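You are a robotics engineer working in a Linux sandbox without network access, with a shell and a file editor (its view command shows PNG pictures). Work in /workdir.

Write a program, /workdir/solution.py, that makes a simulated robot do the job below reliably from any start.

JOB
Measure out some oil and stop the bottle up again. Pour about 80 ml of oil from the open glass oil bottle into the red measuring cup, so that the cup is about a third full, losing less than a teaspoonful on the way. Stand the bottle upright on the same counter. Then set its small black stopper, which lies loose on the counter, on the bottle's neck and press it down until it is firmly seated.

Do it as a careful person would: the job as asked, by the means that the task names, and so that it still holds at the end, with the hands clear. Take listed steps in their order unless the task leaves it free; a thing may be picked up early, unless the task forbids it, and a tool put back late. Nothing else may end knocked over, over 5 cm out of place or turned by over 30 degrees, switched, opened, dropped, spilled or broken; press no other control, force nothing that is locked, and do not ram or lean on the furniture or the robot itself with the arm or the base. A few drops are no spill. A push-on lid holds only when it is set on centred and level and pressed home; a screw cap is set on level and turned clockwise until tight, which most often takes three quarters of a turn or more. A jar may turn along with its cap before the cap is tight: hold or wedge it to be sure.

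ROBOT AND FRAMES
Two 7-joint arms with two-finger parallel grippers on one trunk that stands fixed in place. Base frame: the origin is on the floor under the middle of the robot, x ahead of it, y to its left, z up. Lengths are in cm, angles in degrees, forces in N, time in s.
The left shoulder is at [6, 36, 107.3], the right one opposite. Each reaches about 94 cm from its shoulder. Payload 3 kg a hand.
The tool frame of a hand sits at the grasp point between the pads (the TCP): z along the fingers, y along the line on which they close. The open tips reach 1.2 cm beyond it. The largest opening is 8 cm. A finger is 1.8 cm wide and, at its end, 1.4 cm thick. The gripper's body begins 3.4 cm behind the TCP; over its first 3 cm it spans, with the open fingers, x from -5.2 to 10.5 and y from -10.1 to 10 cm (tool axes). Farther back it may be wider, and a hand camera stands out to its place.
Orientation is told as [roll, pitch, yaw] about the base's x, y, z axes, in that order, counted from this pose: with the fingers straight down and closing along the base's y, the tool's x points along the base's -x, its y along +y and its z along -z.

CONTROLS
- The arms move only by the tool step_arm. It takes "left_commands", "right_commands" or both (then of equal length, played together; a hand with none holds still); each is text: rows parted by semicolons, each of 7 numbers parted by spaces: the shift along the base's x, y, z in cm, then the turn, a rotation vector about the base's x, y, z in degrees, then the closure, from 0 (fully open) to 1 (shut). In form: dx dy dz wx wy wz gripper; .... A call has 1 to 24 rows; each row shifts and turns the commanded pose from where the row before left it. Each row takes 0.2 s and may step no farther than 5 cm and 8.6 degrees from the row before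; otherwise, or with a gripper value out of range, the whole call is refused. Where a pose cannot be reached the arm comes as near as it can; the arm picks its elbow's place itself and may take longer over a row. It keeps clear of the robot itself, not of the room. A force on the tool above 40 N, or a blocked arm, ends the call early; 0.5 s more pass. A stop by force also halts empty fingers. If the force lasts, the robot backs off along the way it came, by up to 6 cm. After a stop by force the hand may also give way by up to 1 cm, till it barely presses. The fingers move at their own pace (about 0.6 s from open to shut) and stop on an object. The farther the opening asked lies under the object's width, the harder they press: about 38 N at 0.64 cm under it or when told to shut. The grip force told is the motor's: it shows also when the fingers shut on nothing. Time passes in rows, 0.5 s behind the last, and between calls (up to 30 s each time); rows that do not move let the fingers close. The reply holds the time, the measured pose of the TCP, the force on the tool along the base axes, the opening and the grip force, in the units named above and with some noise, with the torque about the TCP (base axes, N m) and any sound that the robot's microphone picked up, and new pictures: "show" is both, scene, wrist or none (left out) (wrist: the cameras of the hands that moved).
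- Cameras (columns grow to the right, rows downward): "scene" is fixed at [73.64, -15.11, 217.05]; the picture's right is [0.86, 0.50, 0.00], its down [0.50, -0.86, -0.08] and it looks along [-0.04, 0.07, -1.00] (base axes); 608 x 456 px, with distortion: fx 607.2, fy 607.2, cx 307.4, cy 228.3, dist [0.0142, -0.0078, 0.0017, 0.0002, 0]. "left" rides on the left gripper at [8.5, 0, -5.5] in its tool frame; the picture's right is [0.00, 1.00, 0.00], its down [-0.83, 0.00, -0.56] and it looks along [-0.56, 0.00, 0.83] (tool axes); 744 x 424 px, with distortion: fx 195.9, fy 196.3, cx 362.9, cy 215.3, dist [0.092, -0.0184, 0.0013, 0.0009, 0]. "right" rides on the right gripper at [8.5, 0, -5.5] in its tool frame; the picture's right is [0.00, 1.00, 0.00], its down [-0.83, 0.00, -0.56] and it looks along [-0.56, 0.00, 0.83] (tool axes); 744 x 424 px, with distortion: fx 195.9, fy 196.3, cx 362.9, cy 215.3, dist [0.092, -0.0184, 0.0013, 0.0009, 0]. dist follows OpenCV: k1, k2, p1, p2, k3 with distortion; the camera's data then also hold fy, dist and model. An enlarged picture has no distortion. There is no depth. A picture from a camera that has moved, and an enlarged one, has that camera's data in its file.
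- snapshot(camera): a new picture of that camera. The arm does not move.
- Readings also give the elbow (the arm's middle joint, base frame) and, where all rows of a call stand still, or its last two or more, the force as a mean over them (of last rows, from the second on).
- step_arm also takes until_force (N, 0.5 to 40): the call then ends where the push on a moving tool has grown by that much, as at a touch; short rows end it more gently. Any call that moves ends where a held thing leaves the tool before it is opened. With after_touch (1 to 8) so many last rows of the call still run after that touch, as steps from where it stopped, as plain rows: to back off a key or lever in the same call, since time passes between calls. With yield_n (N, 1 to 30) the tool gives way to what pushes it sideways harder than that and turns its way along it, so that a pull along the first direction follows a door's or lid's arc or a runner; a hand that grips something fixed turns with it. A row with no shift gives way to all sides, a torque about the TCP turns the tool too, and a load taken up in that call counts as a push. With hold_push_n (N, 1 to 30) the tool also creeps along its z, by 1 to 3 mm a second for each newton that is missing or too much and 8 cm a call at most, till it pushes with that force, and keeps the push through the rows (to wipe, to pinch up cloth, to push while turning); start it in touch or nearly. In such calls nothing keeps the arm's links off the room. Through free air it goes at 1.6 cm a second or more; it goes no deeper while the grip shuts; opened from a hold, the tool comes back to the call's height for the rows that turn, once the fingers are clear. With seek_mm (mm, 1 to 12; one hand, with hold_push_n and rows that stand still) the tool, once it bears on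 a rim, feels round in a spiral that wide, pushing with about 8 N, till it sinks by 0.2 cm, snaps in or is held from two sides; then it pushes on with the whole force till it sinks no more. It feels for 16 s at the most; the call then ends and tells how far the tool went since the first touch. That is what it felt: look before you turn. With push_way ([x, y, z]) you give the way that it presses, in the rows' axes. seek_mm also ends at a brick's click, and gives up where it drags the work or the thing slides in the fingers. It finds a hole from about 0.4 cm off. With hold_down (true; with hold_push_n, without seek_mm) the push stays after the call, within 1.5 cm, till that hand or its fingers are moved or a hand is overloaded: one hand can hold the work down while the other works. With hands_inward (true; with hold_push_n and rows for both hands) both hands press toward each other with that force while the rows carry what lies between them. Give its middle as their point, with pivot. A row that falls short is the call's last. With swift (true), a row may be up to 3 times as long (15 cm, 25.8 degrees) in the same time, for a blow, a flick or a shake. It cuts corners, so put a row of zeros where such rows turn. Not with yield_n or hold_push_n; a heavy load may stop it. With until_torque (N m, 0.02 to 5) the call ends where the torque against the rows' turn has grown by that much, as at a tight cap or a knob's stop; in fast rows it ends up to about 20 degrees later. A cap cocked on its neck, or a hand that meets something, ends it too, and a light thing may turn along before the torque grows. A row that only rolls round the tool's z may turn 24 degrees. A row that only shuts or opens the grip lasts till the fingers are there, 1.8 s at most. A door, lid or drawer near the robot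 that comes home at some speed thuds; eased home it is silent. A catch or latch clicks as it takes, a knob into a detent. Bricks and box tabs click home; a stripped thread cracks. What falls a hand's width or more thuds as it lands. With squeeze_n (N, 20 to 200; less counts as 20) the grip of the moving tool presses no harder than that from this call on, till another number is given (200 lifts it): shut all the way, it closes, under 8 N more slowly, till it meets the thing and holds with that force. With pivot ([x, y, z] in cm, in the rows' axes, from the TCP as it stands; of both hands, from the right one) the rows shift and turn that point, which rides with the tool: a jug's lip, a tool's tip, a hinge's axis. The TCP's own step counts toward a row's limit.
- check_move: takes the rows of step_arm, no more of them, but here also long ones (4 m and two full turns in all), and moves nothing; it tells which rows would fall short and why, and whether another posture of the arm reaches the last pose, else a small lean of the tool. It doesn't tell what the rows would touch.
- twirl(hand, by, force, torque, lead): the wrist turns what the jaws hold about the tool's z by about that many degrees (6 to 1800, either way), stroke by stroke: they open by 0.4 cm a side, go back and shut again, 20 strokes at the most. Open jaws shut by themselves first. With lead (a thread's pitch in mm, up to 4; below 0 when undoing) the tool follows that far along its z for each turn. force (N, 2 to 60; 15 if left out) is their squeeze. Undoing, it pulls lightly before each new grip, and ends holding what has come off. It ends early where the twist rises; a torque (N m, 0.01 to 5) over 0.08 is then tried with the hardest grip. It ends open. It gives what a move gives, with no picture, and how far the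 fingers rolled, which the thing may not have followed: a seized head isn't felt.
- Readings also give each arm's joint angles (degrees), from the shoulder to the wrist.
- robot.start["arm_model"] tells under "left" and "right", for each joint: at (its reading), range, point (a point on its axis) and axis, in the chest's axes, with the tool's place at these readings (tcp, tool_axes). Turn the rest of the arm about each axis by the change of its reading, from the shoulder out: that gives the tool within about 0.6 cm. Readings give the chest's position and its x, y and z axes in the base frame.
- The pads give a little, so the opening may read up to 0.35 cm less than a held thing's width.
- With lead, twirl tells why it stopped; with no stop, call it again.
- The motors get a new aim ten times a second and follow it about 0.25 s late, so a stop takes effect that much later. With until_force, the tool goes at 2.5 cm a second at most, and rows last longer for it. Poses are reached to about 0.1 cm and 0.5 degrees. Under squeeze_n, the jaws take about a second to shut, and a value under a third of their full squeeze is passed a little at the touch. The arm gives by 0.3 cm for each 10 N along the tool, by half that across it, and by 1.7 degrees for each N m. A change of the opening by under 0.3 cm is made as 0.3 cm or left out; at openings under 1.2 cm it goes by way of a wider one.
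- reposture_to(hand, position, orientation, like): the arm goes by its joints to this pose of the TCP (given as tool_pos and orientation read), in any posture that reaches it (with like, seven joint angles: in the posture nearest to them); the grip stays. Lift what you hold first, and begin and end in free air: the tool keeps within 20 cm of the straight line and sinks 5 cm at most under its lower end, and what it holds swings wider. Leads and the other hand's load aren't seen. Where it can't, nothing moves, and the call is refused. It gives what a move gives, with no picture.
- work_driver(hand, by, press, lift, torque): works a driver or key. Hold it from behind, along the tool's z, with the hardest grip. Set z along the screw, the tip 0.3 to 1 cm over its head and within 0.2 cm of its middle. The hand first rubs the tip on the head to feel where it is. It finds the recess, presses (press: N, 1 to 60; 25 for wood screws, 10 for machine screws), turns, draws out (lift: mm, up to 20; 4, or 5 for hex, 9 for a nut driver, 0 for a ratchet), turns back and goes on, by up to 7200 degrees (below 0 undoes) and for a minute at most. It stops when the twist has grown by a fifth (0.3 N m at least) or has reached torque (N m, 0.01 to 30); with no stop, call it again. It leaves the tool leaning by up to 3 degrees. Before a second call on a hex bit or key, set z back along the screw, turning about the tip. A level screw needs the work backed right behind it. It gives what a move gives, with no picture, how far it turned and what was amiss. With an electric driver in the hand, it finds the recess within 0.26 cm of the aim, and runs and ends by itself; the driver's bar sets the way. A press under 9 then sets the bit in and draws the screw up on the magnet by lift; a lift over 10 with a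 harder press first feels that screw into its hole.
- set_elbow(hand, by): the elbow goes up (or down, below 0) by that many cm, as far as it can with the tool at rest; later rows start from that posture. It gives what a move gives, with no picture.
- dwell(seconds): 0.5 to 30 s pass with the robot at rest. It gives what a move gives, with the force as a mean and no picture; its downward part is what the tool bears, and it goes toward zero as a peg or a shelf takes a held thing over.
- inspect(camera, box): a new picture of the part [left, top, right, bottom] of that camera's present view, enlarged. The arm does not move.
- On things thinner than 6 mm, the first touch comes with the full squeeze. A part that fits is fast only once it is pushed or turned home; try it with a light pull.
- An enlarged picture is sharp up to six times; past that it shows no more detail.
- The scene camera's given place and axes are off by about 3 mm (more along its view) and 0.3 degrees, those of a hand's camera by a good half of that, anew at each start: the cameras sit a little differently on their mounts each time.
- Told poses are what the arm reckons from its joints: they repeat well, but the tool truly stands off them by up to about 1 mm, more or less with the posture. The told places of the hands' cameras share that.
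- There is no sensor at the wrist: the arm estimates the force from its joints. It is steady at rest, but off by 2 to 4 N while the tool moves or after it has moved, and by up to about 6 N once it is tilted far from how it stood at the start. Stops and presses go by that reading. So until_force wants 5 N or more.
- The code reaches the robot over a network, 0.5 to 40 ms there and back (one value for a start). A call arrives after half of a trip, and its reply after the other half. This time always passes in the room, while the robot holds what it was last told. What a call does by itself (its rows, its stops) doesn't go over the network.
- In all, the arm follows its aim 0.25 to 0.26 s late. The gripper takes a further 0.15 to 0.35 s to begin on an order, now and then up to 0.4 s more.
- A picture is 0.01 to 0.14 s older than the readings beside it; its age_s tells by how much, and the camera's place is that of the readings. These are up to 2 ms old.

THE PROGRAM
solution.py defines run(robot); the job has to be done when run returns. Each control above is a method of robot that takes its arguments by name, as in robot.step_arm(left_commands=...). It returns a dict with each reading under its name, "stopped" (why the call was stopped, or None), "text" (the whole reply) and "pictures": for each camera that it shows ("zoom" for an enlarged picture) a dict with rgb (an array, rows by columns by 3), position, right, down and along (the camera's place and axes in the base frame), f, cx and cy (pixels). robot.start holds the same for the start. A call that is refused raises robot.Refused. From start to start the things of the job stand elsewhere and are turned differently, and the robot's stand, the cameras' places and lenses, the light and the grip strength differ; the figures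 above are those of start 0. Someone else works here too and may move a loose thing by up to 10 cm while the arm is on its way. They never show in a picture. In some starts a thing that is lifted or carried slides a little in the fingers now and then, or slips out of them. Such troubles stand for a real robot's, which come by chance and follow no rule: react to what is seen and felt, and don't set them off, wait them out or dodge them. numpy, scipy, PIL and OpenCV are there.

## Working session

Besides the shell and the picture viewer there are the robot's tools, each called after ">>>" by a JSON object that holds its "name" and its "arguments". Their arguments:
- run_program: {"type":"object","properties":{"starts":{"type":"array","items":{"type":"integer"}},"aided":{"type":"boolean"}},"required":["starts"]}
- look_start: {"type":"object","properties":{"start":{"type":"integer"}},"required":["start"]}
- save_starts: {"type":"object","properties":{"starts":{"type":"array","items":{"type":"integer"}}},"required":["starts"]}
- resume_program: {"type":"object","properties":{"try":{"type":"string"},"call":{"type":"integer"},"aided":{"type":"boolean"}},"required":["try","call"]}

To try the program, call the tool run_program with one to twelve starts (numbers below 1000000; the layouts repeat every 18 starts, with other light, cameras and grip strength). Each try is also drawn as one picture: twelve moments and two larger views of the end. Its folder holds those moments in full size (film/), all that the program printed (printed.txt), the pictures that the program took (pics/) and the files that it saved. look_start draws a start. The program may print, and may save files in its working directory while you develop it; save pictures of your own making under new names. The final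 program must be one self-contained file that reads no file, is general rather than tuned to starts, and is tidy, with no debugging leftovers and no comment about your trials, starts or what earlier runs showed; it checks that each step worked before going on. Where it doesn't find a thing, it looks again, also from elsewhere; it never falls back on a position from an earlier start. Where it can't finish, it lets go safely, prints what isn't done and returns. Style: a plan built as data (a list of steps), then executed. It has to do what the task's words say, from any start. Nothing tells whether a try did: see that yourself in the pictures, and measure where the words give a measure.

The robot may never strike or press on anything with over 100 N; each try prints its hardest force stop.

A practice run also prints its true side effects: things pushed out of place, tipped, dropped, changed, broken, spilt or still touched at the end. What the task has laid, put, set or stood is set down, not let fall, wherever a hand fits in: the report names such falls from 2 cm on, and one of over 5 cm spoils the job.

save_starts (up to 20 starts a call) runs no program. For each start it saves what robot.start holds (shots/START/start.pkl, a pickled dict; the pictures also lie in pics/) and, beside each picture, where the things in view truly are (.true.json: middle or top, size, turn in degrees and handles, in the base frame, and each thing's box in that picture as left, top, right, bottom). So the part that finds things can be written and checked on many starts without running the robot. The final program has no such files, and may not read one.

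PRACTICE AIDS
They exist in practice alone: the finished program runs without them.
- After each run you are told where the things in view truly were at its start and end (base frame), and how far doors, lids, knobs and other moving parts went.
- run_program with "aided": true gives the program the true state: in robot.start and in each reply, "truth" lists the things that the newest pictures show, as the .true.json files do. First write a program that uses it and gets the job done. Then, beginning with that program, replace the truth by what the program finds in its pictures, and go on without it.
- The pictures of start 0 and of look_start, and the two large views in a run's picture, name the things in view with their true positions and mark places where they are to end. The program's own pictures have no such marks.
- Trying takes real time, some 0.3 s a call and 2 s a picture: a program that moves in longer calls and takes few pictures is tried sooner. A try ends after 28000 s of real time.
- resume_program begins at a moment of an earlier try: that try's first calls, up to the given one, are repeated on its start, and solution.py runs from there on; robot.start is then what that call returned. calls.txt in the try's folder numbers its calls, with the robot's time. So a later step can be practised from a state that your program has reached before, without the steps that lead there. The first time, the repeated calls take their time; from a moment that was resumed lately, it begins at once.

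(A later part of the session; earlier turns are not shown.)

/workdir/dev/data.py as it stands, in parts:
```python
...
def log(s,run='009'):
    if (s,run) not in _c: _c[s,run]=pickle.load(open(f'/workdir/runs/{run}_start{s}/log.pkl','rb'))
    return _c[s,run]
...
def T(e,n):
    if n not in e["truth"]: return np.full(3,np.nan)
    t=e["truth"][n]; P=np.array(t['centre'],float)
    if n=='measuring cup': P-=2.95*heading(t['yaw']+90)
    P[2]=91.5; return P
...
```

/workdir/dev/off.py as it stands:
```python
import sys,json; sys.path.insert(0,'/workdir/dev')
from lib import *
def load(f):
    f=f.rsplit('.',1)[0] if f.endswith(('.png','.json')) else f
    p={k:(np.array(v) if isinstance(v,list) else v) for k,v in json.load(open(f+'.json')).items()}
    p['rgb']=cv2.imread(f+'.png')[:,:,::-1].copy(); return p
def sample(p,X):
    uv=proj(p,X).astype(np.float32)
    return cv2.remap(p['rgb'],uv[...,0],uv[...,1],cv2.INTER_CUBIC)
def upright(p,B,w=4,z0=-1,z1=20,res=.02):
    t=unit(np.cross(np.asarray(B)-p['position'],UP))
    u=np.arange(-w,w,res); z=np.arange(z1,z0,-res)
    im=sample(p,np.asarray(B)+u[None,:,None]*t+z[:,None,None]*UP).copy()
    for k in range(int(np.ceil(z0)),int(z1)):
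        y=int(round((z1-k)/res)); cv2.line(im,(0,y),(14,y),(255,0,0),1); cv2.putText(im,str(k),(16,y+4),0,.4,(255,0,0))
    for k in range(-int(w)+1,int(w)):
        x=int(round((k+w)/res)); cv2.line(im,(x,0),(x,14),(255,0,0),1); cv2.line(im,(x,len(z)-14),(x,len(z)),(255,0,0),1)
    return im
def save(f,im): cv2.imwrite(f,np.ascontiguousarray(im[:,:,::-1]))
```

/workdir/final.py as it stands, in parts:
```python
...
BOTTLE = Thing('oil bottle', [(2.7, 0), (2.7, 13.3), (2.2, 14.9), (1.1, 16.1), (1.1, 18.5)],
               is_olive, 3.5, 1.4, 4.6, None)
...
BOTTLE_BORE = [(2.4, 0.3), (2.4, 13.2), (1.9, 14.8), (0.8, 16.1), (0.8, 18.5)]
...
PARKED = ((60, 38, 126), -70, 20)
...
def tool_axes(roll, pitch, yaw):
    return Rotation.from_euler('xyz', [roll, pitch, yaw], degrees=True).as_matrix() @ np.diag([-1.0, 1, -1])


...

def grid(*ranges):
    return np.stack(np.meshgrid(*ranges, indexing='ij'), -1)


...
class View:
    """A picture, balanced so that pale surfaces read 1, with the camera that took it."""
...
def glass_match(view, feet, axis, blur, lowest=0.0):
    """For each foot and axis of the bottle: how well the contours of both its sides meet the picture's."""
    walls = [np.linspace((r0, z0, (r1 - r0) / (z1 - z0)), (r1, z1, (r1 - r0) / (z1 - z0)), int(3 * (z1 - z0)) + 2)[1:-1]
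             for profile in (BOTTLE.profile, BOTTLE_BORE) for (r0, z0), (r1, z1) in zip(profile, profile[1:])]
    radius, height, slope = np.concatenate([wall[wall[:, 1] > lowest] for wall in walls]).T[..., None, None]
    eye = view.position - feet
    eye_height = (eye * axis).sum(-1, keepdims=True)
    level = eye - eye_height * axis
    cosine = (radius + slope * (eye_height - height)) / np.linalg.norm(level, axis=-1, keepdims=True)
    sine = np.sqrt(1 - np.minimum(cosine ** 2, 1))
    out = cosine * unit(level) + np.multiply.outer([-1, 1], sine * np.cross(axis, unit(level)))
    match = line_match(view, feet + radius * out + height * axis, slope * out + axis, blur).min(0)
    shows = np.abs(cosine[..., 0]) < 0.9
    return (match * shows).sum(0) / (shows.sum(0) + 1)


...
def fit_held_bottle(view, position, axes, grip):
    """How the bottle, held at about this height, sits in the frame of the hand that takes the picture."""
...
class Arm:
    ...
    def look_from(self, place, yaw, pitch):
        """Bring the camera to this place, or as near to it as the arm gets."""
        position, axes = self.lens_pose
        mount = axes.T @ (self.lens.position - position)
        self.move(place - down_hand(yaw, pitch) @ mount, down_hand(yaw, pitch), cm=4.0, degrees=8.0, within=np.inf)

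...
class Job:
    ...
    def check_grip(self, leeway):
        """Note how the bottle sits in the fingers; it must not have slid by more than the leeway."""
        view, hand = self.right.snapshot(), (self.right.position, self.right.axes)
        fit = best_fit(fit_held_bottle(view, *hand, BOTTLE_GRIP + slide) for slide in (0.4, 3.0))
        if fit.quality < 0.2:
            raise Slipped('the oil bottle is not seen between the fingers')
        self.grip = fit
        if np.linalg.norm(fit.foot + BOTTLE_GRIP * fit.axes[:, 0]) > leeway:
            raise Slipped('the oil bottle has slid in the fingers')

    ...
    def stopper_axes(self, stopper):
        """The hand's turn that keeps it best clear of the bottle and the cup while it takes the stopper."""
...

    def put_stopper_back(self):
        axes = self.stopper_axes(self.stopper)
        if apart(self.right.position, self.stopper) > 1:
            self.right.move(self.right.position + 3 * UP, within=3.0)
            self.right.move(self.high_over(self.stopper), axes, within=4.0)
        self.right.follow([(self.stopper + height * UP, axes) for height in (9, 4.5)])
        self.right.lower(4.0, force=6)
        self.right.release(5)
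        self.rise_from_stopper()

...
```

```bash
cd /workdir; cat runs/017_start2038/printed.txt | tail -20; head -90 runs/017_start2038/trace.txt | cut -c1-240; cat dev/wrap.py; cat dev/exp1.py; cat dev/solution_exp.py dev/solution_dev.py
```

```text
scenario giveupB
Could not pour 80 ml of oil into the cup: the oil bottle has slid in the fingers.
Could not pour 80 ml of oil into the cup: injected.
Not done: pour 80 ml of oil into the cup; stand the bottle upright; take the stopper; set the stopper on the neck; press the stopper home; let go of the stopper; see that the bottle stands stopped up.
      truth oil bottle [85.1, -11.3, 100.7] 0
      truth measuring cup [72.6, 8.9, 94.0] 0
      truth oil bottle stopper [61.9, -4.0, 92.6] 0
STEP find the measuring cup
   likely_places [5] [array([69.73,  9.64, 92.  ]), array([66.82,  6.73, 94.  ]), array([74.09,  9.64, 88.  ])]
    4 3.5 left [68.23, 19.77, 114.03] 8.0 F [-1.8, -0.5, 2.3]  
   watch_cup [6] [69.6   9.42 91.56]
STEP take the oil bottle
    6 4.6 right [52.23, -26.96, 127.3] 8.0 F [-0.2, 0.3, -0.4]  
    7 6.1 right [49.93, -22.0, 126.96] 8.0 F [-0.7, -0.2, -0.2]  
    8 9.7 right [49.98, -21.98, 126.96] 8.0 F [0.2, 0.3, 1.3]  
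   likely_places [9] [array([ 85.09, -10.55,  91.56])]
    12 11.4 right [49.99, -7.43, 127.06] 8.0 F [-0.5, -0.4, 0.7]  
   fit_bottle [10] (array([ 85.04, -11.06,  91.56]), 0.45)
   choose_spot [11] [ 79.29 -12.56  91.56]
    15 14.3 right [69.18, -9.65, 100.56] 8.0 F [-0.8, 0.1, 0.6]  
   fit_bottle [12] (array([ 85.45, -11.22,  91.56]), 0.52)
   fit_bottle [12] (array([ 85.39, -11.21,  91.62]), 0.52)
   oil_in_bottle [12] 11.840000000000009
    17 16.1 right [76.37, -10.48, 100.64] 8.0 F [-1.3, -0.1, 1.2]  
   fit_bottle [13] (array([ 85.39, -11.27,  91.62]), 0.52)
   fit_bottle [13] (array([ 85.39, -11.26,  91.62]), 0.52)
   oil_in_bottle [13] 11.840000000000009
    19 17.6 right [79.92, -10.8, 100.52] 8.0 F [-1.0, 0.8, 0.7]  
   fit_bottle [14] (array([ 85.33, -11.23,  91.62]), 0.53)
   fit_bottle [14] (array([ 85.33, -11.23,  91.62]), 0.53)
    21 19.3 right [85.37, -11.18, 100.7] 8.0 F [-0.1, 0.4, 1.2]  
   fit_bottle [15] (array([ 85.13, -11.21,  91.62]), 0.29)
   fit_bottle [15] (array([ 85.23, -11.26,  91.62]), 0.29)
    23 21.4 right [85.35, -11.22, 100.67] 5.27 F [-0.2, -0.1, 1.1]  
      truth oil bottle [85.2, -11.2, 105.6] 0
    24 23.6 right [85.33, -11.2, 108.6] 5.25 F [0.0, 0.2, -3.0]  
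   fit_held_bottle [16] (array([-10.68,  -0.  ,   0.04]), 0.23)
   fit_held_bottle [16] (array([-12.64,   0.  ,   2.24]), 0.18)
STEP pour 80 ml of oil into the cup
    26 25.4 left [67.96, 19.58, 113.5] 8.0 F [-2.1, 0.2, 3.0]  
   read_cup [17] 0.0
      truth oil bottle [64.4, -11.2, 105.6] 0
    28 28.1 right [64.57, -11.24, 108.56] 5.25 F [0.2, 0.7, -3.3]  
      truth oil bottle [64.8, 1.2, 104.7] 50
    29 31.6 right [66.09, 3.21, 106.53] 5.25 F [-1.2, -0.7, -1.7]  
   fit_held_bottle [18] (array([-10.78,  -0.  ,   0.32]), 0.28)
   fit_held_bottle [18] (array([-12.11,  -0.  ,   1.33]), 0.3)
      truth oil bottle [78.2, -12.5, 108.8] 4
    31 36.0 right [78.62, -12.45, 111.76] 5.25 F [-0.1, 0.7, -1.9]  
      truth oil bottle [78.3, -12.5, 104.1] 3
    32 41.3 right [78.71, -12.47, 107.05] 5.25 F [-0.2, 1.1, -2.5]  
      truth oil bottle [78.3, -12.4, 100.9] 3
    33 45.7 right [78.68, -12.44, 103.83] 5.25 F [0.4, 0.4, 0.4]  stopped in row 19 (right hand): the force on the tool changed by as much as was asked; the commanded pose now 
      truth oil bottle [77.9, -12.4, 100.8] 1
    34 46.8 right [78.65, -12.43, 103.85] 5.55 F [-0.2, 0.6, 1.8]  
    35 47.9 right [78.63, -12.43, 103.84] 5.85 F [-0.1, 0.6, 1.4]  
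    36 49.2 right [78.66, -12.45, 103.83] 6.35 F [-0.5, 0.9, 2.2]  
    37 50.7 right [78.65, -12.45, 103.82] 7.95 F [-0.3, 0.8, 1.4]  
    38 52.0 right [70.69, -11.85, 103.84] 7.95 F [0.7, 0.3, 1.6]  
    39 55.5 right [50.08, -21.9, 127.02] 7.95 F [0.2, 1.0, -0.4]  
STEP take the oil bottle
    40 56.6 right [50.06, -21.88, 127.03] 7.95 F [-0.1, 1.0, -0.2]  
    41 57.8 right [50.0, -22.01, 127.02] 7.95 F [0.0, 1.1, -0.1]  
    42 58.7 right [50.01, -21.98, 127.06] 7.95 F [0.0, 1.0, 0.4]  
   likely_places [21] [array([ 78.09, -11.82,  91.62])]
    46 60.4 right [50.01, -9.43, 126.91] 7.95 F [-0.4, 0.9, 1.1]  
   fit_bottle [22] (array([ 78.05, -12.25,  91.62]), 0.54)
   choose_spot [23] [ 78.05 -12.25  91.62]
    49 63.1 right [62.12, -10.8, 100.61] 7.95 F [0.2, 0.0, 1.2]  
   fit_bottle [24] (array([ 77.99, -12.33,  91.62]), 0.52)
   fit_bottle [24] (array([ 78.  , -12.34,  91.66]), 0.53)
   oil_in_bottle [24] 11.88000000000001
    51 65.0 right [69.05, -11.57, 100.62] 7.95 F [-0.1, 0.8, 1.2]  
   fit_bottle [25] (array([ 77.83, -12.32,  91.66]), 0.51)
   fit_bottle [25] (array([ 77.83, -12.33,  91.66]), 0.51)
   oil_in_bottle [25] 11.960000000000008
    53 66.5 right [72.37, -11.84, 100.75] 7.95 F [-0.6, 0.6, 1.5]  
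   fit_bottle [26] (array([ 77.88, -12.36,  91.66]), 0.49)
   fit_bottle [26] (array([ 77.9 , -12.33,  91.71]), 0.49)
    55 68.0 right [77.95, -12.35, 100.7] 7.95 F [0.0, 1.0, 0.8]  
   fit_bottle [27] (array([ 77.89, -12.37,  91.68]), 0.28)
   fit_bottle [27] (array([ 77.83, -12.35,  91.64]), 0.29)
    57 70.6 right [77.92, -12.36, 100.69] 5.26 F [0.4, 0.6, 0.6]  
      truth oil bottle [77.8, -12.3, 108.7] 0
    58 72.3 right [77.92, -12.32, 108.62] 5.26 F [-1.0, 1.0, -4.4]  
   fit_held_bottle [28] (array([-9.11, -0.  , -0.11]), 0.44)
   fit_held_bottle [28] (array([-10.53,  -0.  ,  -0.23]), 0.33)
STEP pour 80 ml of oil into the cup
    60 74.0 left [67.95, 19.6, 113.52] 8.0 F [-0.5, 0.2, 1.9]  
   read_cup [29] 0.0
      truth oil bottle [64.5, -12.4, 108.7] 0
    62 76.0 right [64.6, -12.34, 108.68] 5.26 F [0.3, 1.3, -2.9]  
      truth oil bottle [65.5, 2.2, 105.4] 50
    63 79.5 right [65.53, 2.24, 105.34] 5.26 F [-0.2, 0.4, -2.5]  
import sys,pickle,traceback,importlib.util
import numpy as np
np.set_printoptions(precision=2,suppress=True,linewidth=200)
spec=importlib.util.spec_from_file_location('final','/workdir/final.py'); F=importlib.util.module_from_spec(spec); spec.loader.exec_module(F)
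class Proxy:
    def __init__(s,robot):
        s._r=robot; s.start=robot.start; s.Refused=robot.Refused; s.log=[]; s.truth={}; s.read={}; s.out=open('trace.txt','w'); s.n=0; s.note('start',{},robot.start)
    def w(s,*a): print(*a,file=s.out,flush=True)
    def note(s,name,k,r):
        for t in r.get('truth') or []:
            o=s.truth.get(t['name'])
            if t['name'] in('oil bottle','measuring cup','oil bottle stopper'):
                if o is None or np.abs(np.subtract(o['centre'],t['centre'])).max()>.15 or abs(o['tilt']-t['tilt'])>1: s.w('      truth',t['name'],t['centre'],t['tilt'])
            s.truth[t['name']]=t
        s.read.update({a:v for a,v in r.items() if a.startswith(('left','right','clock'))})
        for c,p in (r.get('pictures') or {}).items():
            fr=[f.name for f in traceback.extract_stack() if f.filename.endswith('final.py')]
            s.log.append(dict(tag='/'.join(fr[1:]),cam=k.get('camera',c),pic=p,truth=dict(s.truth),read=dict(s.read),n=s.n))
        if name in('step_arm','reposture_to'):
            h='left' if 'left_commands' in k else 'right'
            s.w('   ',s.n,r['clock'],h,r[h+'_tool_pos'],r[h+'_opening'],'F',r[h+'_force'],r.get('heard') or '',(r['stopped'] or '')[:110])
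    def __getattr__(s,name):
        f=getattr(s._r,name)
        def g(**k):
            r=f(**k); s.n+=1; s.note(name,k,r); return r
        return g
def spy(P,owner,name):
    f=getattr(owner,name)
    def g(*a,**k):
        r=f(*a,**k)
        P.w('  ',name,'[%d]'%(len(P.log)-1),(r.foot,round(float(r.quality),2)) if isinstance(r,F.Fit) else r); return r
    setattr(owner,name,g)
def run(robot,before=None):
    P=Proxy(robot)
    for n in('likely_places','fit_bottle','fit_held_bottle','oil_in_bottle','spill_tilt'): spy(P,F,n)
    for n in('watch_cup','see_stopper','choose_spot','read_cup','see_stopper_over_neck','reach_round_stopper'): spy(P,F.Job,n)
    def named(st):
        def a(job,**k): P.w('STEP',st.name); return st.action(job,**k)
        return st._replace(action=a)
    F.PLAN[:]=[named(st) for st in F.PLAN]
    try:
        if before: before(F,P)
        F.run(P)
    finally: pickle.dump(P.log,open('log.pkl','wb'))
import numpy as np, os
def pop():
    for f in sorted(os.listdir('/workdir/dev/todo')):
        try: os.remove('/workdir/dev/todo/'+f); return f.split('_',1)[1]
        except OSError: pass
def once(owner,name,pre=None,post=None,nth=1,times=1):
    f=getattr(owner,name); c=[0]
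    def g(s,*a,**k):
        c[0]+=1; hit=nth<=c[0]<nth+times
        if hit and pre: pre(s)
        r=f(s,*a,**k)
        if hit and post:
            q=post(s)
            if q is not None: return q[0]
        return r
    setattr(owner,name,g)
    for i,st in enumerate(F_.PLAN):
        if st.name in NAMES.get(name,()): F_.PLAN[i]=st._replace(action=g)
NAMES={'pour':['pour 80 ml of oil into the cup'],'centre_stopper':['set the stopper on the neck'],'press_stopper':['press the stopper home'],'find_cup':['find the measuring cup']}
def before(F,P):
    global F_; F_=F
    sc=pop(); print('scenario',sc); J=F.Job
    def shift(attr,d): return lambda s:setattr(s,attr,getattr(s,attr)+np.array(d,float))
    def raw(A,rows): A.note(A.robot.step_arm(right_commands=';'.join(rows),show='none'))
    def fail(s): raise F.Trouble('injected')
    if 'neck' in sc: once(F.Arm,'grasp',post=lambda A:raw(A,['0 0 0 0 0 0 .25']*4+['0 0 1.6 0 0 0 .25']*5+['0 0 0 0 0 0 1']*6))
    if 'stopslip' in sc: once(F.Arm,'grasp',post=lambda A:raw(A,['0 0 0 0 0 0 .6']*4+['0 0 1.6 0 0 0 .6']*3+['0 0 0 0 0 0 1']*6),nth=3 if 'neck' in sc else 2)
    if 'shove' in sc:
        once(J,'reach_round_bottle',pre=shift('bottle',[4,-6,0]))
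        once(J,'pour',pre=shift('cup',[-4,5,0]))
        once(J,'reach_round_stopper',pre=shift('stopper',[-4,3,0]))
        once(J,'centre_stopper',pre=shift('bottle',[-5,4,0]))
    if 'cupmid' in sc:
        once(J,'read_cup',post=lambda s:(None,),nth=2); once(J,'read_cup',post=lambda s:(None,),nth=26)
    if 'miss' in sc: once(J,'press_stopper',pre=lambda s:s.right.move(s.right.position+[.3,.3,0],within=.1))
    if 'far' in sc: once(J,'press_stopper',pre=lambda s:s.right.move(s.right.position+[-.2,1.0,0],within=.1))
    if 'giveupS' in sc: once(J,'press_stopper',pre=fail)
    if 'giveupB' in sc: once(J,'read_cup',pre=fail,nth=22)
    if 'vantage' in sc:
        lp=F.likely_places; c={}
        def g(v,t,h):
            c[t.name]=c.get(t.name,0)+1
            return lp(v,t,h) if c[t.name]>int(sc[-1]) else []
        F.likely_places=g
    if 'short' in sc:
        lr=J.let_run; c2=[0]
        def g2(s,ml): c2[0]+=1; return lr(s,ml-9*(c2[0]==1))
        J.let_run=g2
import sys; sys.path.insert(0,'/workdir/dev')
import importlib, wrap, exp1
def run(robot):
    importlib.reload(wrap); importlib.reload(exp1); wrap.run(robot,exp1.before)
import sys; sys.path.insert(0,'/workdir/dev')
import importlib, wrap
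def run(robot):
    importlib.reload(wrap); wrap.run(robot)
```

```bash
cd /workdir; cat dev/data.py; cat t10.py; cat rep.py; grep -n "STEP press" -A40 runs/017_start2041/trace.txt | cut -c1-220; cat runs/017_start2041/printed.txt
```

```text
import sys,pickle,warnings; sys.path.insert(0,'/workdir/dev'); warnings.simplefilter('ignore')
from off import *
STARTS=[0,1,3,4,5,6,7,8,9,10,11,12]
_c={}
def log(s,run='009'):
    if (s,run) not in _c: _c[s,run]=pickle.load(open(f'/workdir/runs/{run}_start{s}/log.pkl','rb'))
    return _c[s,run]
def get(s,tag,run='009'): return [e for e in log(s,run) if e['tag']==tag][-1]
def T(e,n):
    if n not in e["truth"]: return np.full(3,np.nan)
    t=e["truth"][n]; P=np.array(t['centre'],float)
    if n=='measuring cup': P-=2.95*heading(t['yaw']+90)
    P[2]=91.5; return P
def tile(ims,nc,w=None,labels=None):
    if w: ims=[cv2.resize(i,(w,int(round(i.shape[0]*w/i.shape[1]))),interpolation=cv2.INTER_AREA) for i in ims]
    H=max(i.shape[0] for i in ims); W=max(i.shape[1] for i in ims); nr=-(-len(ims)//nc)
    o=np.zeros((nr*H,nc*W,3),np.uint8)
    for k,i in enumerate(ims):
        if i.ndim==2: i=np.dstack([i]*3)
        o[k//nc*H:k//nc*H+i.shape[0],k%nc*W:k%nc*W+i.shape[1]]=i
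        if labels: cv2.putText(o,str(labels[k]),(k%nc*W+40,k//nc*H+16),0,.55,(0,0,255),2)
    return o
def draw(p,d,sc=1.5):
    im=cv2.resize(p['rgb'],None,fx=sc,fy=sc,interpolation=cv2.INTER_CUBIC)
    for q,n,o,g in zip(d['pixels'],d['normals'],d['offset'],d['good']):
        x=(q+n*o+.5)*sc-.5; cv2.circle(im,(int(round(x[0])),int(round(x[1]))),1,(0,255,0) if g else (0,0,255),-1)
    c=d['pixels']*sc; a=np.maximum(c.min(0).astype(int)-20,0); b=c.max(0).astype(int)+20
    return im[a[1]:b[1],a[0]:b[0]]
import sys,glob; sys.path.insert(0,'dev')
from data import *
import final as F, time
from multiprocessing import Pool
def one(d):
    L=pickle.load(open(d+'/log.pkl','rb')); rng=np.random.default_rng(len(L))
    S=[e for e in L if 'reach_round_bottle' in e['tag']][:4]; o=[]
    for e in S:
        v=F.View(e['pic']); P=T(S[0],'oil bottle'); a=v.ahead(P); l=v.across(P)
        g=P+rng.uniform(-.5,.5)*a+rng.uniform(-.2,.2)*l; dz=rng.uniform(-.45,.45)
        f0=F.fit_bottle(v,g,.5,1.2); f1=F.fit_bottle(v,g+dz*F.UP,.5,1.2); f2=F.fit_bottle(v,g+dz*F.UP,.5,1.2,.7)
        o.append([(f0.foot-P)@a,(f1.foot-P)@a,(f2.foot-P)@a,f2.foot[2]-91.5,f0.quality,f1.quality,f2.quality])
    return o
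with Pool(2) as p: E=np.array([o for o in p.map(one,sorted(glob.glob('runs/01[235]_*'))) if len(o)==4])
for k,n in enumerate((16,9,5.5,0)): print(n,'mean',E[:,k].mean(0),'sd',E[:,k].std(0),'\n     min',E[:,k].min(0),'max',E[:,k].max(0))
import sys,glob,re,pickle,os; sys.path.insert(0,'dev')
import numpy as np
for d in sorted(sum((glob.glob(f'runs/{r}_start*') for r in sys.argv[1:]),[])):
    t=open(d+'/trace.txt').read(); L=t.splitlines()
    g=lambda p:re.findall(p,t)
    reads=[x for x in g(r'read_cup \[\d+\] (\S+)')]
    f=lambda x:x if x=='None' else '%.0f'%float(x)
    print(d[5:],'h',[round(float(x),1) for x in g(r'oil_in_bottle \[\d+\] (\S+)')][-1:],'tilt',[round(float(x),1) for x in g(r'let_run \[\d+\] (\S+)')],'n',len(reads),'ml',' '.join(map(f,reads[-5:])),'| grip',[round(float(x),1) for x in g(r'fit_held_bottle \[\d+\] \(array\(\[ *([^,]+),')],'srch',len(g('likely_places')),'looks',len(g('see_stopper_over_neck')),'steps',len(g('STEP')),g(r'snap|thud'))
scenario cupmid+miss
The cup holds 78 ml of oil.
The oil is measured out and the bottle is stopped up.
```

```bash
cd /workdir; tail -42 runs/017_start2041/trace.txt | cut -c1-220; cat > t11.py <<'E'
import sys,glob; sys.path.insert(0,'dev')
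from data import *
import final as F, time
from multiprocessing import Pool
def one(d):
    try: L=pickle.load(open(d+'/log.pkl','rb'))
    except Exception: return []
    o=[]
    for e in L:
        if 'check_grip' not in e['tag'] or 'oil bottle' not in e['truth']: continue
        v=F.View(e['pic']); r=e['read']; pos=np.array(r['right_tool_pos']); ax=F.tool_axes(*r['right_orientation'])
        t=e['truth']['oil bottle']; c=ax.T@(np.array(t['centre'])-pos)
        fits=[F.fit_held_bottle(v,pos,ax,9+s) for s in (0.4,2.0,3.6)]
        o.append((d[5:],e['tag'].split('/')[-3:-2],round(9.25-c[0]-9,2),round(c[2],2),[(round(-f.foot[0]-9,1),round(f.quality,2)) for f in fits]))
    return o
with Pool(4) as p:
    for o in p.map(one,sorted(glob.glob('runs/01[567]_*'))):
        for x in o:
            b=max(x[4],key=lambda f:f[1])
            if abs(b[0]-x[2])>.4 or x[2]>.8 or b[1]<.3: print(x)
E
nproc; time python t11.py
```

```text
    188 141.2 left [76.41, 0.57, 111.93] 8.0 F [-1.5, -0.5, 0.3]  
      truth oil bottle stopper [80.8, -14.7, 112.7] 1
    189 141.9 right [80.82, -14.73, 113.59] 2.43 F [-1.2, 0.7, 1.1]  
   fit_bottle [92] (array([ 80.24, -14.85,  91.45]), 0.31)
   fit_bottle [93] (array([ 80.14, -14.52,  91.45]), 0.52)
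   see_stopper_over_neck [93] (array([-0.65,  0.17,  0.  ]), np.float64(1.0032104694813413))
      truth oil bottle stopper [80.2, -14.5, 111.9] 1
    192 142.9 right [80.15, -14.51, 112.82] 2.43 F [1.0, 0.6, 0.8]  
   fit_bottle [94] (array([ 80.15, -14.52,  91.45]), 0.29)
   fit_bottle [95] (array([ 80.15, -14.53,  91.45]), 0.51)
   see_stopper_over_neck [95] (array([-0.04, -0.06,  0.  ]), np.float64(1.1459158312197713))
    195 143.8 right [80.12, -14.53, 112.85] 2.43 F [1.4, 0.9, 0.7]  
   fit_bottle [96] (array([ 80.14, -14.53,  91.45]), 0.27)
   fit_bottle [97] (array([ 80.14, -14.53,  91.45]), 0.51)
   see_stopper_over_neck [97] (array([ 0.  , -0.04,  0.  ]), np.float64(0.8361639335358204))
      truth oil bottle stopper [80.4, -14.3, 111.9] 1
    198 144.8 right [80.38, -14.31, 112.8] 2.43 F [0.4, 0.6, -0.4]  
    199 145.6 right [80.44, -14.21, 112.86] 2.43 F [-0.4, 0.4, -0.5]  
      truth oil bottle stopper [80.5, -14.1, 111.1] 1
    200 148.8 right [80.48, -14.19, 112.02] 2.43 F [-1.3, 0.7, 3.2]  stopped in row 14 (right hand): the force on the tool changed by as much as was asked; the commanded pose now 
      truth oil bottle stopper [80.4, -14.2, 111.8] 1
    201 149.8 right [80.41, -14.21, 112.77] 2.43 F [-0.6, 1.0, -0.7]  
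   fit_bottle [98] (array([ 80.14, -14.53,  91.45]), 0.28)
   fit_bottle [99] (array([ 80.14, -14.52,  91.45]), 0.51)
   see_stopper_over_neck [99] (array([-0.25, -0.38,  0.  ]), np.float64(-0.347853816700474))
      truth oil bottle stopper [80.2, -14.6, 111.9] 1
    204 150.7 right [80.19, -14.6, 112.79] 2.43 F [-0.9, 1.5, 1.0]  
   fit_bottle [100] (array([ 80.15, -14.52,  91.45]), 0.27)
   fit_bottle [101] (array([ 80.16, -14.56,  91.45]), 0.51)
   see_stopper_over_neck [101] (array([-0.02,  0.01,  0.  ]), np.float64(-0.4932415246624944))
      truth oil bottle stopper [80.2, -14.6, 111.1] 0
    207 154.3 right [80.12, -14.61, 112.01] 2.43 F [-0.9, 1.1, 2.3] snap stopped in row 14 (right hand): the force on the tool changed by as much as was asked; the commanded pose now 
STEP let go of the stopper
    208 155.4 right [80.13, -14.6, 111.98] 2.72 F [-0.5, 1.3, 1.0]  
    209 156.6 right [80.13, -14.6, 111.98] 3.04 F [-0.6, 1.2, 1.1]  
    210 157.9 right [80.13, -14.6, 111.98] 3.52 F [-0.6, 1.4, 1.0]  
    211 159.2 right [80.13, -14.6, 111.98] 5.02 F [-0.5, 1.3, 1.0]  
    212 161.0 right [80.13, -14.61, 119.93] 5.02 F [-0.8, -0.6, 0.0]  
STEP see that the bottle stands stopped up
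   fit_bottle [102] (array([ 80.17, -14.56,  91.45]), 0.26)
    214 163.4 left [63.25, 28.72, 123.49] 8.0 F [-1.1, 0.1, 0.3]  
    215 166.5 right [50.07, -22.04, 126.97] 5.02 F [0.0, 0.7, 0.1]  
2
('015_start2023', ['take_bottle'], np.float64(3.58), np.float64(-0.19), [(np.float64(1.3), np.float64(0.19)), (np.float64(3.2), np.float64(0.21)), (np.float64(4.1), np.float64(0.29))])
('016_start2018', ['take_bottle'], np.float64(3.55), np.float64(-0.18), [(np.float64(0.9), np.float64(0.19)), (np.float64(2.7), np.float64(0.23)), (np.float64(4.0), np.float64(0.22))])
('017_start2038', ['take_bottle'], np.float64(3.25), np.float64(-0.13), [(np.float64(1.7), np.float64(0.23)), (np.float64(3.1), np.float64(0.26)), (np.float64(4.3), np.float64(0.17))])
('017_start2038', ['bring_to_cup'], np.float64(3.26), np.float64(-0.15), [(np.float64(1.8), np.float64(0.28)), (np.float64(3.1), np.float64(0.3)), (np.float64(3.1), np.float64(0.3))])
real	0m55.525s
user	1m36.300s
sys	0m9.409s
```

```bash
cd /workdir; python - <<'E'
s=open('final.py').read()
s=s.replace("for slide in (0.4, 3.0))","for slide in (0.4, 2.0, 3.6))")
s=s.replace("""    def put_stopper_back(self):
        axes = self.stopper_axes(self.stopper)
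""","""    def put_stopper_back(self):
        self.left.look_from(*PARKED)
        axes = self.stopper_axes(self.stopper)
""")
s=s.replace("""    walls = [np.linspace((r0, z0, (r1 - r0) / (z1 - z0)), (r1, z1, (r1 - r0) / (z1 - z0)), int(3 * (z1 - z0)) + 2)[1:-1]
             for profile in (BOTTLE.profile, BOTTLE_BORE) for (r0, z0), (r1, z1) in zip(profile, profile[1:])]
    radius, height, slope = np.concatenate([wall[wall[:, 1] > lowest] for wall in walls]).T[..., None, None]
""","""    walls = np.concatenate([wall_points(BOTTLE.profile), wall_points(BOTTLE_BORE)])
    radius, height, slope = walls[walls[:, 1] > lowest].T[..., None, None]
""")
s=s.replace('''def grid(*ranges):''','''def wall_points(profile):
    """Rows of (radius, height, slope) along a profile, about three to the centimetre."""
    rows = []
    for (r0, z0), (r1, z1) in zip(profile, profile[1:]):
        slope = (r1 - r0) / (z1 - z0)
        rows.append(np.linspace((r0, z0, slope), (r1, z1, slope), int(3 * (z1 - z0)) + 2)[1:-1])
    return np.concatenate(rows)


def grid(*ranges):''')
open('final.py','w').write(s)
e=open('dev/exp1.py').read()
e=e.replace("return lr(s,ml-9*(c2[0]==1))","return lr(s,ml-(13 if 'shortA' in sc else 30)*(c2[0]==1))")
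e=e.replace("if 'far' in sc: once","if 'faraway' in sc: once")
open('dev/exp1.py','w').write(e)
E
awk 'length>120{print FILENAME": "FNR}' final.py; python -m pyflakes final.py 2>&1 | head; ls dev/todo; touch dev/todo/1_giveupS dev/todo/2_shortA dev/todo/3_shortB+faraway; cp dev/solution_exp.py solution.py; cat solution.py
```

```text
python3.13: No module named pyflakes
import sys; sys.path.insert(0,'/workdir/dev')
import importlib, wrap, exp1
def run(robot):
    importlib.reload(wrap); importlib.reload(exp1); wrap.run(robot,exp1.before)
```

>>> {"name": "run_program", "arguments": {"starts": [2037,2042,2043], "aided": true}}

```text
start 2037: the program ran to its end; ended at 167 s after 231 calls; force stops 0; side effects: none; picture: runs/018_start2037/film.png
truly, at the start (base frame, cm): oil bottle middle [71.7, -7.5, 100.7], turned 108.0 degrees; measuring cup middle [71.8, 16.1, 94.0], turned -94.0 degrees; right counter top [90.0, -25.0, 91.5], turned -90.0 degrees; oil bottle stopper middle [68.1, 1.0, 92.6], turned -90.0 degrees
truly, at the end (base frame, cm): oil bottle middle [72.0, -7.5, 100.7], turned 105.0 degrees; measuring cup middle [71.8, 16.1, 94.0], turned -94.0 degrees; right counter top [90.0, -25.0, 91.5], turned -90.0 degrees; oil bottle stopper middle [72.0, -7.5, 111.1], turned -23.0 degrees; pepper mill top middle [93.6, 14.7, 102.7], turned to -0.0 degrees (shut 0.0, open 360.0); salt mill top middle [93.3, 8.6, 102.7], turned to 0.0 degrees (shut 0.0, open 360.0); small cup middle [81.1, 4.5, 93.8], turned -90.0 degrees; pepper mill middle [93.6, 14.7, 95.9], turned -90.0 degrees
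truly, parts that move: pepper mill top turns from 0 (shut) to 360 (open) degrees: -0 at the start, -0 to -0 on the way, -0 at the end; salt mill top turns from 0 (shut) to 360 (open) degrees: 0 at the start, 0 to 0 on the way, 0 at the end
scenario shortB+faraway
The cup holds 77 ml of oil.
The oil is measured out and the bottle is stopped up.

start 2042: the program ran to its end; ended at 174 s after 237 calls; force stops 0; side effects: none; picture: runs/018_start2042/film.png
truly, at the start (base frame, cm): oil bottle middle [69.6, -11.5, 100.7], turned -48.0 degrees; measuring cup middle [74.9, 13.9, 94.0], turned -105.0 degrees; right counter top [85.0, -25.0, 91.5], turned -90.0 degrees; pepper mill top middle [89.7, 14.7, 102.7], turned to -0.0 degrees (shut 0.0, open 360.0); oil bottle stopper middle [64.2, 1.0, 92.6], turned -90.0 degrees; salt mill top middle [89.4, 8.6, 102.7], turned to -0.0 degrees (shut 0.0, open 360.0); small cup middle [77.2, 4.5, 93.8], turned -90.0 degrees; canister lid middle [96.5, 4.6, 110.1], turned -90.0 degrees; pepper mill middle [89.7, 14.7, 95.9], turned -90.0 degrees; salt mill middle [89.4, 8.6, 95.9], turned -90.0 degrees; ladle middle [106.0, 8.7, 102.7], turned 82.0 degrees
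truly, at the end (base frame, cm): oil bottle middle [69.8, -9.5, 100.7], turned -52.0 degrees; measuring cup middle [74.9, 13.9, 94.0], turned -105.0 degrees; right counter top [85.0, -25.0, 91.5], turned -90.0 degrees; oil bottle stopper middle [69.8, -9.5, 111.1], turned -37.0 degrees; pepper mill top middle [89.7, 14.7, 102.7], turned to -0.0 degrees (shut 0.0, open 360.0); salt mill top middle [89.4, 8.6, 102.7], turned to -0.0 degrees (shut 0.0, open 360.0); pepper mill middle [89.7, 14.7, 95.9], turned -90.0 degrees; small cup middle [77.2, 4.5, 93.8], turned -90.0 degrees; salt mill middle [89.4, 8.6, 95.9], turned -90.0 degrees; canister lid middle [96.5, 4.6, 110.1], turned -90.0 degrees
truly, parts that move: pepper mill top turns from 0 (shut) to 360 (open) degrees: -0 at the start, -0 to -0 on the way, -0 at the end; salt mill top turns from 0 (shut) to 360 (open) degrees: -0 at the start, -0 to -0 on the way, -0 at the end; front right burner knob turns from 0 (shut) to 270 (open) degrees: 0 at the start, 0 to 0 on the way, 0 at the end
scenario shortA
The cup holds 78 ml of oil.
The oil is measured out and the bottle is stopped up.

start 2043: the program ran to its end; ended at 139 s after 159 calls; force stops 0; side effects: none; picture: runs/018_start2043/film.png
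truly, at the start (base frame, cm): oil bottle middle [88.0, -14.5, 100.7], turned 170.0 degrees; measuring cup middle [74.2, 10.2, 94.0], turned 94.0 degrees; right counter top [90.0, -30.0, 91.5], turned -90.0 degrees; oil bottle stopper middle [66.4, -4.0, 92.6], turned -90.0 degrees; pepper mill top middle [91.9, 9.7, 102.7], turned to -0.0 degrees (shut 0.0, open 360.0); tea towel middle [86.0, -32.8, 91.8], its own corners [[69.3, -21.4, 91.6], [69.5, -21.9, 91.8], [70.1, -21.8, 91.9], [70.6, -21.8, 92.1]], 27% lying open; salt mill top middle [91.6, 3.6, 102.7], turned to -0.0 degrees (shut 0.0, open 360.0)
truly, at the end (base frame, cm): oil bottle middle [80.0, -14.2, 100.7], turned 170.0 degrees; measuring cup middle [74.2, 10.2, 94.0], turned 94.0 degrees; right counter top [90.0, -30.0, 91.5], turned -90.0 degrees; pepper mill top middle [91.9, 9.7, 102.7], turned to -0.0 degrees (shut 0.0, open 360.0); oil bottle stopper middle [66.5, -3.8, 92.6], turned -86.0 degrees; salt mill top middle [91.6, 3.6, 102.7], turned to -0.0 degrees (shut 0.0, open 360.0); pepper mill middle [91.9, 9.7, 95.9], turned -90.0 degrees
truly, parts that move: pepper mill top turns from 0 (shut) to 360 (open) degrees: -0 at the start, -0 to -0 on the way, -0 at the end; salt mill top turns from 0 (shut) to 360 (open) degrees: -0 at the start, -0 to -0 on the way, -0 at the end; front right burner knob turns from 0 (shut) to 270 (open) degrees: 0 at the start, 0 to 0 on the way, 0 at the end
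scenario giveupS
The cup holds 79 ml of oil.
Could not press the stopper home: injected.
Not done: press the stopper home; let go of the stopper; see that the bottle stands stopped up.
```

```bash
cd /workdir; python - <<'E'
import ast,re,collections
s=open('final.py').read(); t=ast.parse(s)
names=collections.Counter(re.findall(r'[A-Za-z_]\w*',s))
for n in ast.walk(t):
    if isinstance(n,(ast.FunctionDef,ast.ClassDef)) and names[n.name]<2: print('unused def',n.name)
    if isinstance(n,ast.Name) and isinstance(n.ctx,ast.Store) and names[n.id]<2: print('unused var',n.id,n.lineno)
    if isinstance(n,ast.alias) and names[(n.asname or n.name)]<2: print('unused import',n.name)
    if isinstance(n,ast.FunctionDef):
        used={m.id for m in ast.walk(n) if isinstance(m,ast.Name) and isinstance(m.ctx,ast.Load)}
        for a in n.args.args:
            if a.arg not in used and a.arg!='self': print('unused arg',n.name,a.arg)
        for m in ast.walk(n):
            if isinstance(m,ast.Name) and isinstance(m.ctx,ast.Store) and m.id not in used and m.id!='_': print('unused local',n.name,m.id)
E
grep -n "truth\|open(" final.py; cp final.py solution.py
```

```text
(no output)
```

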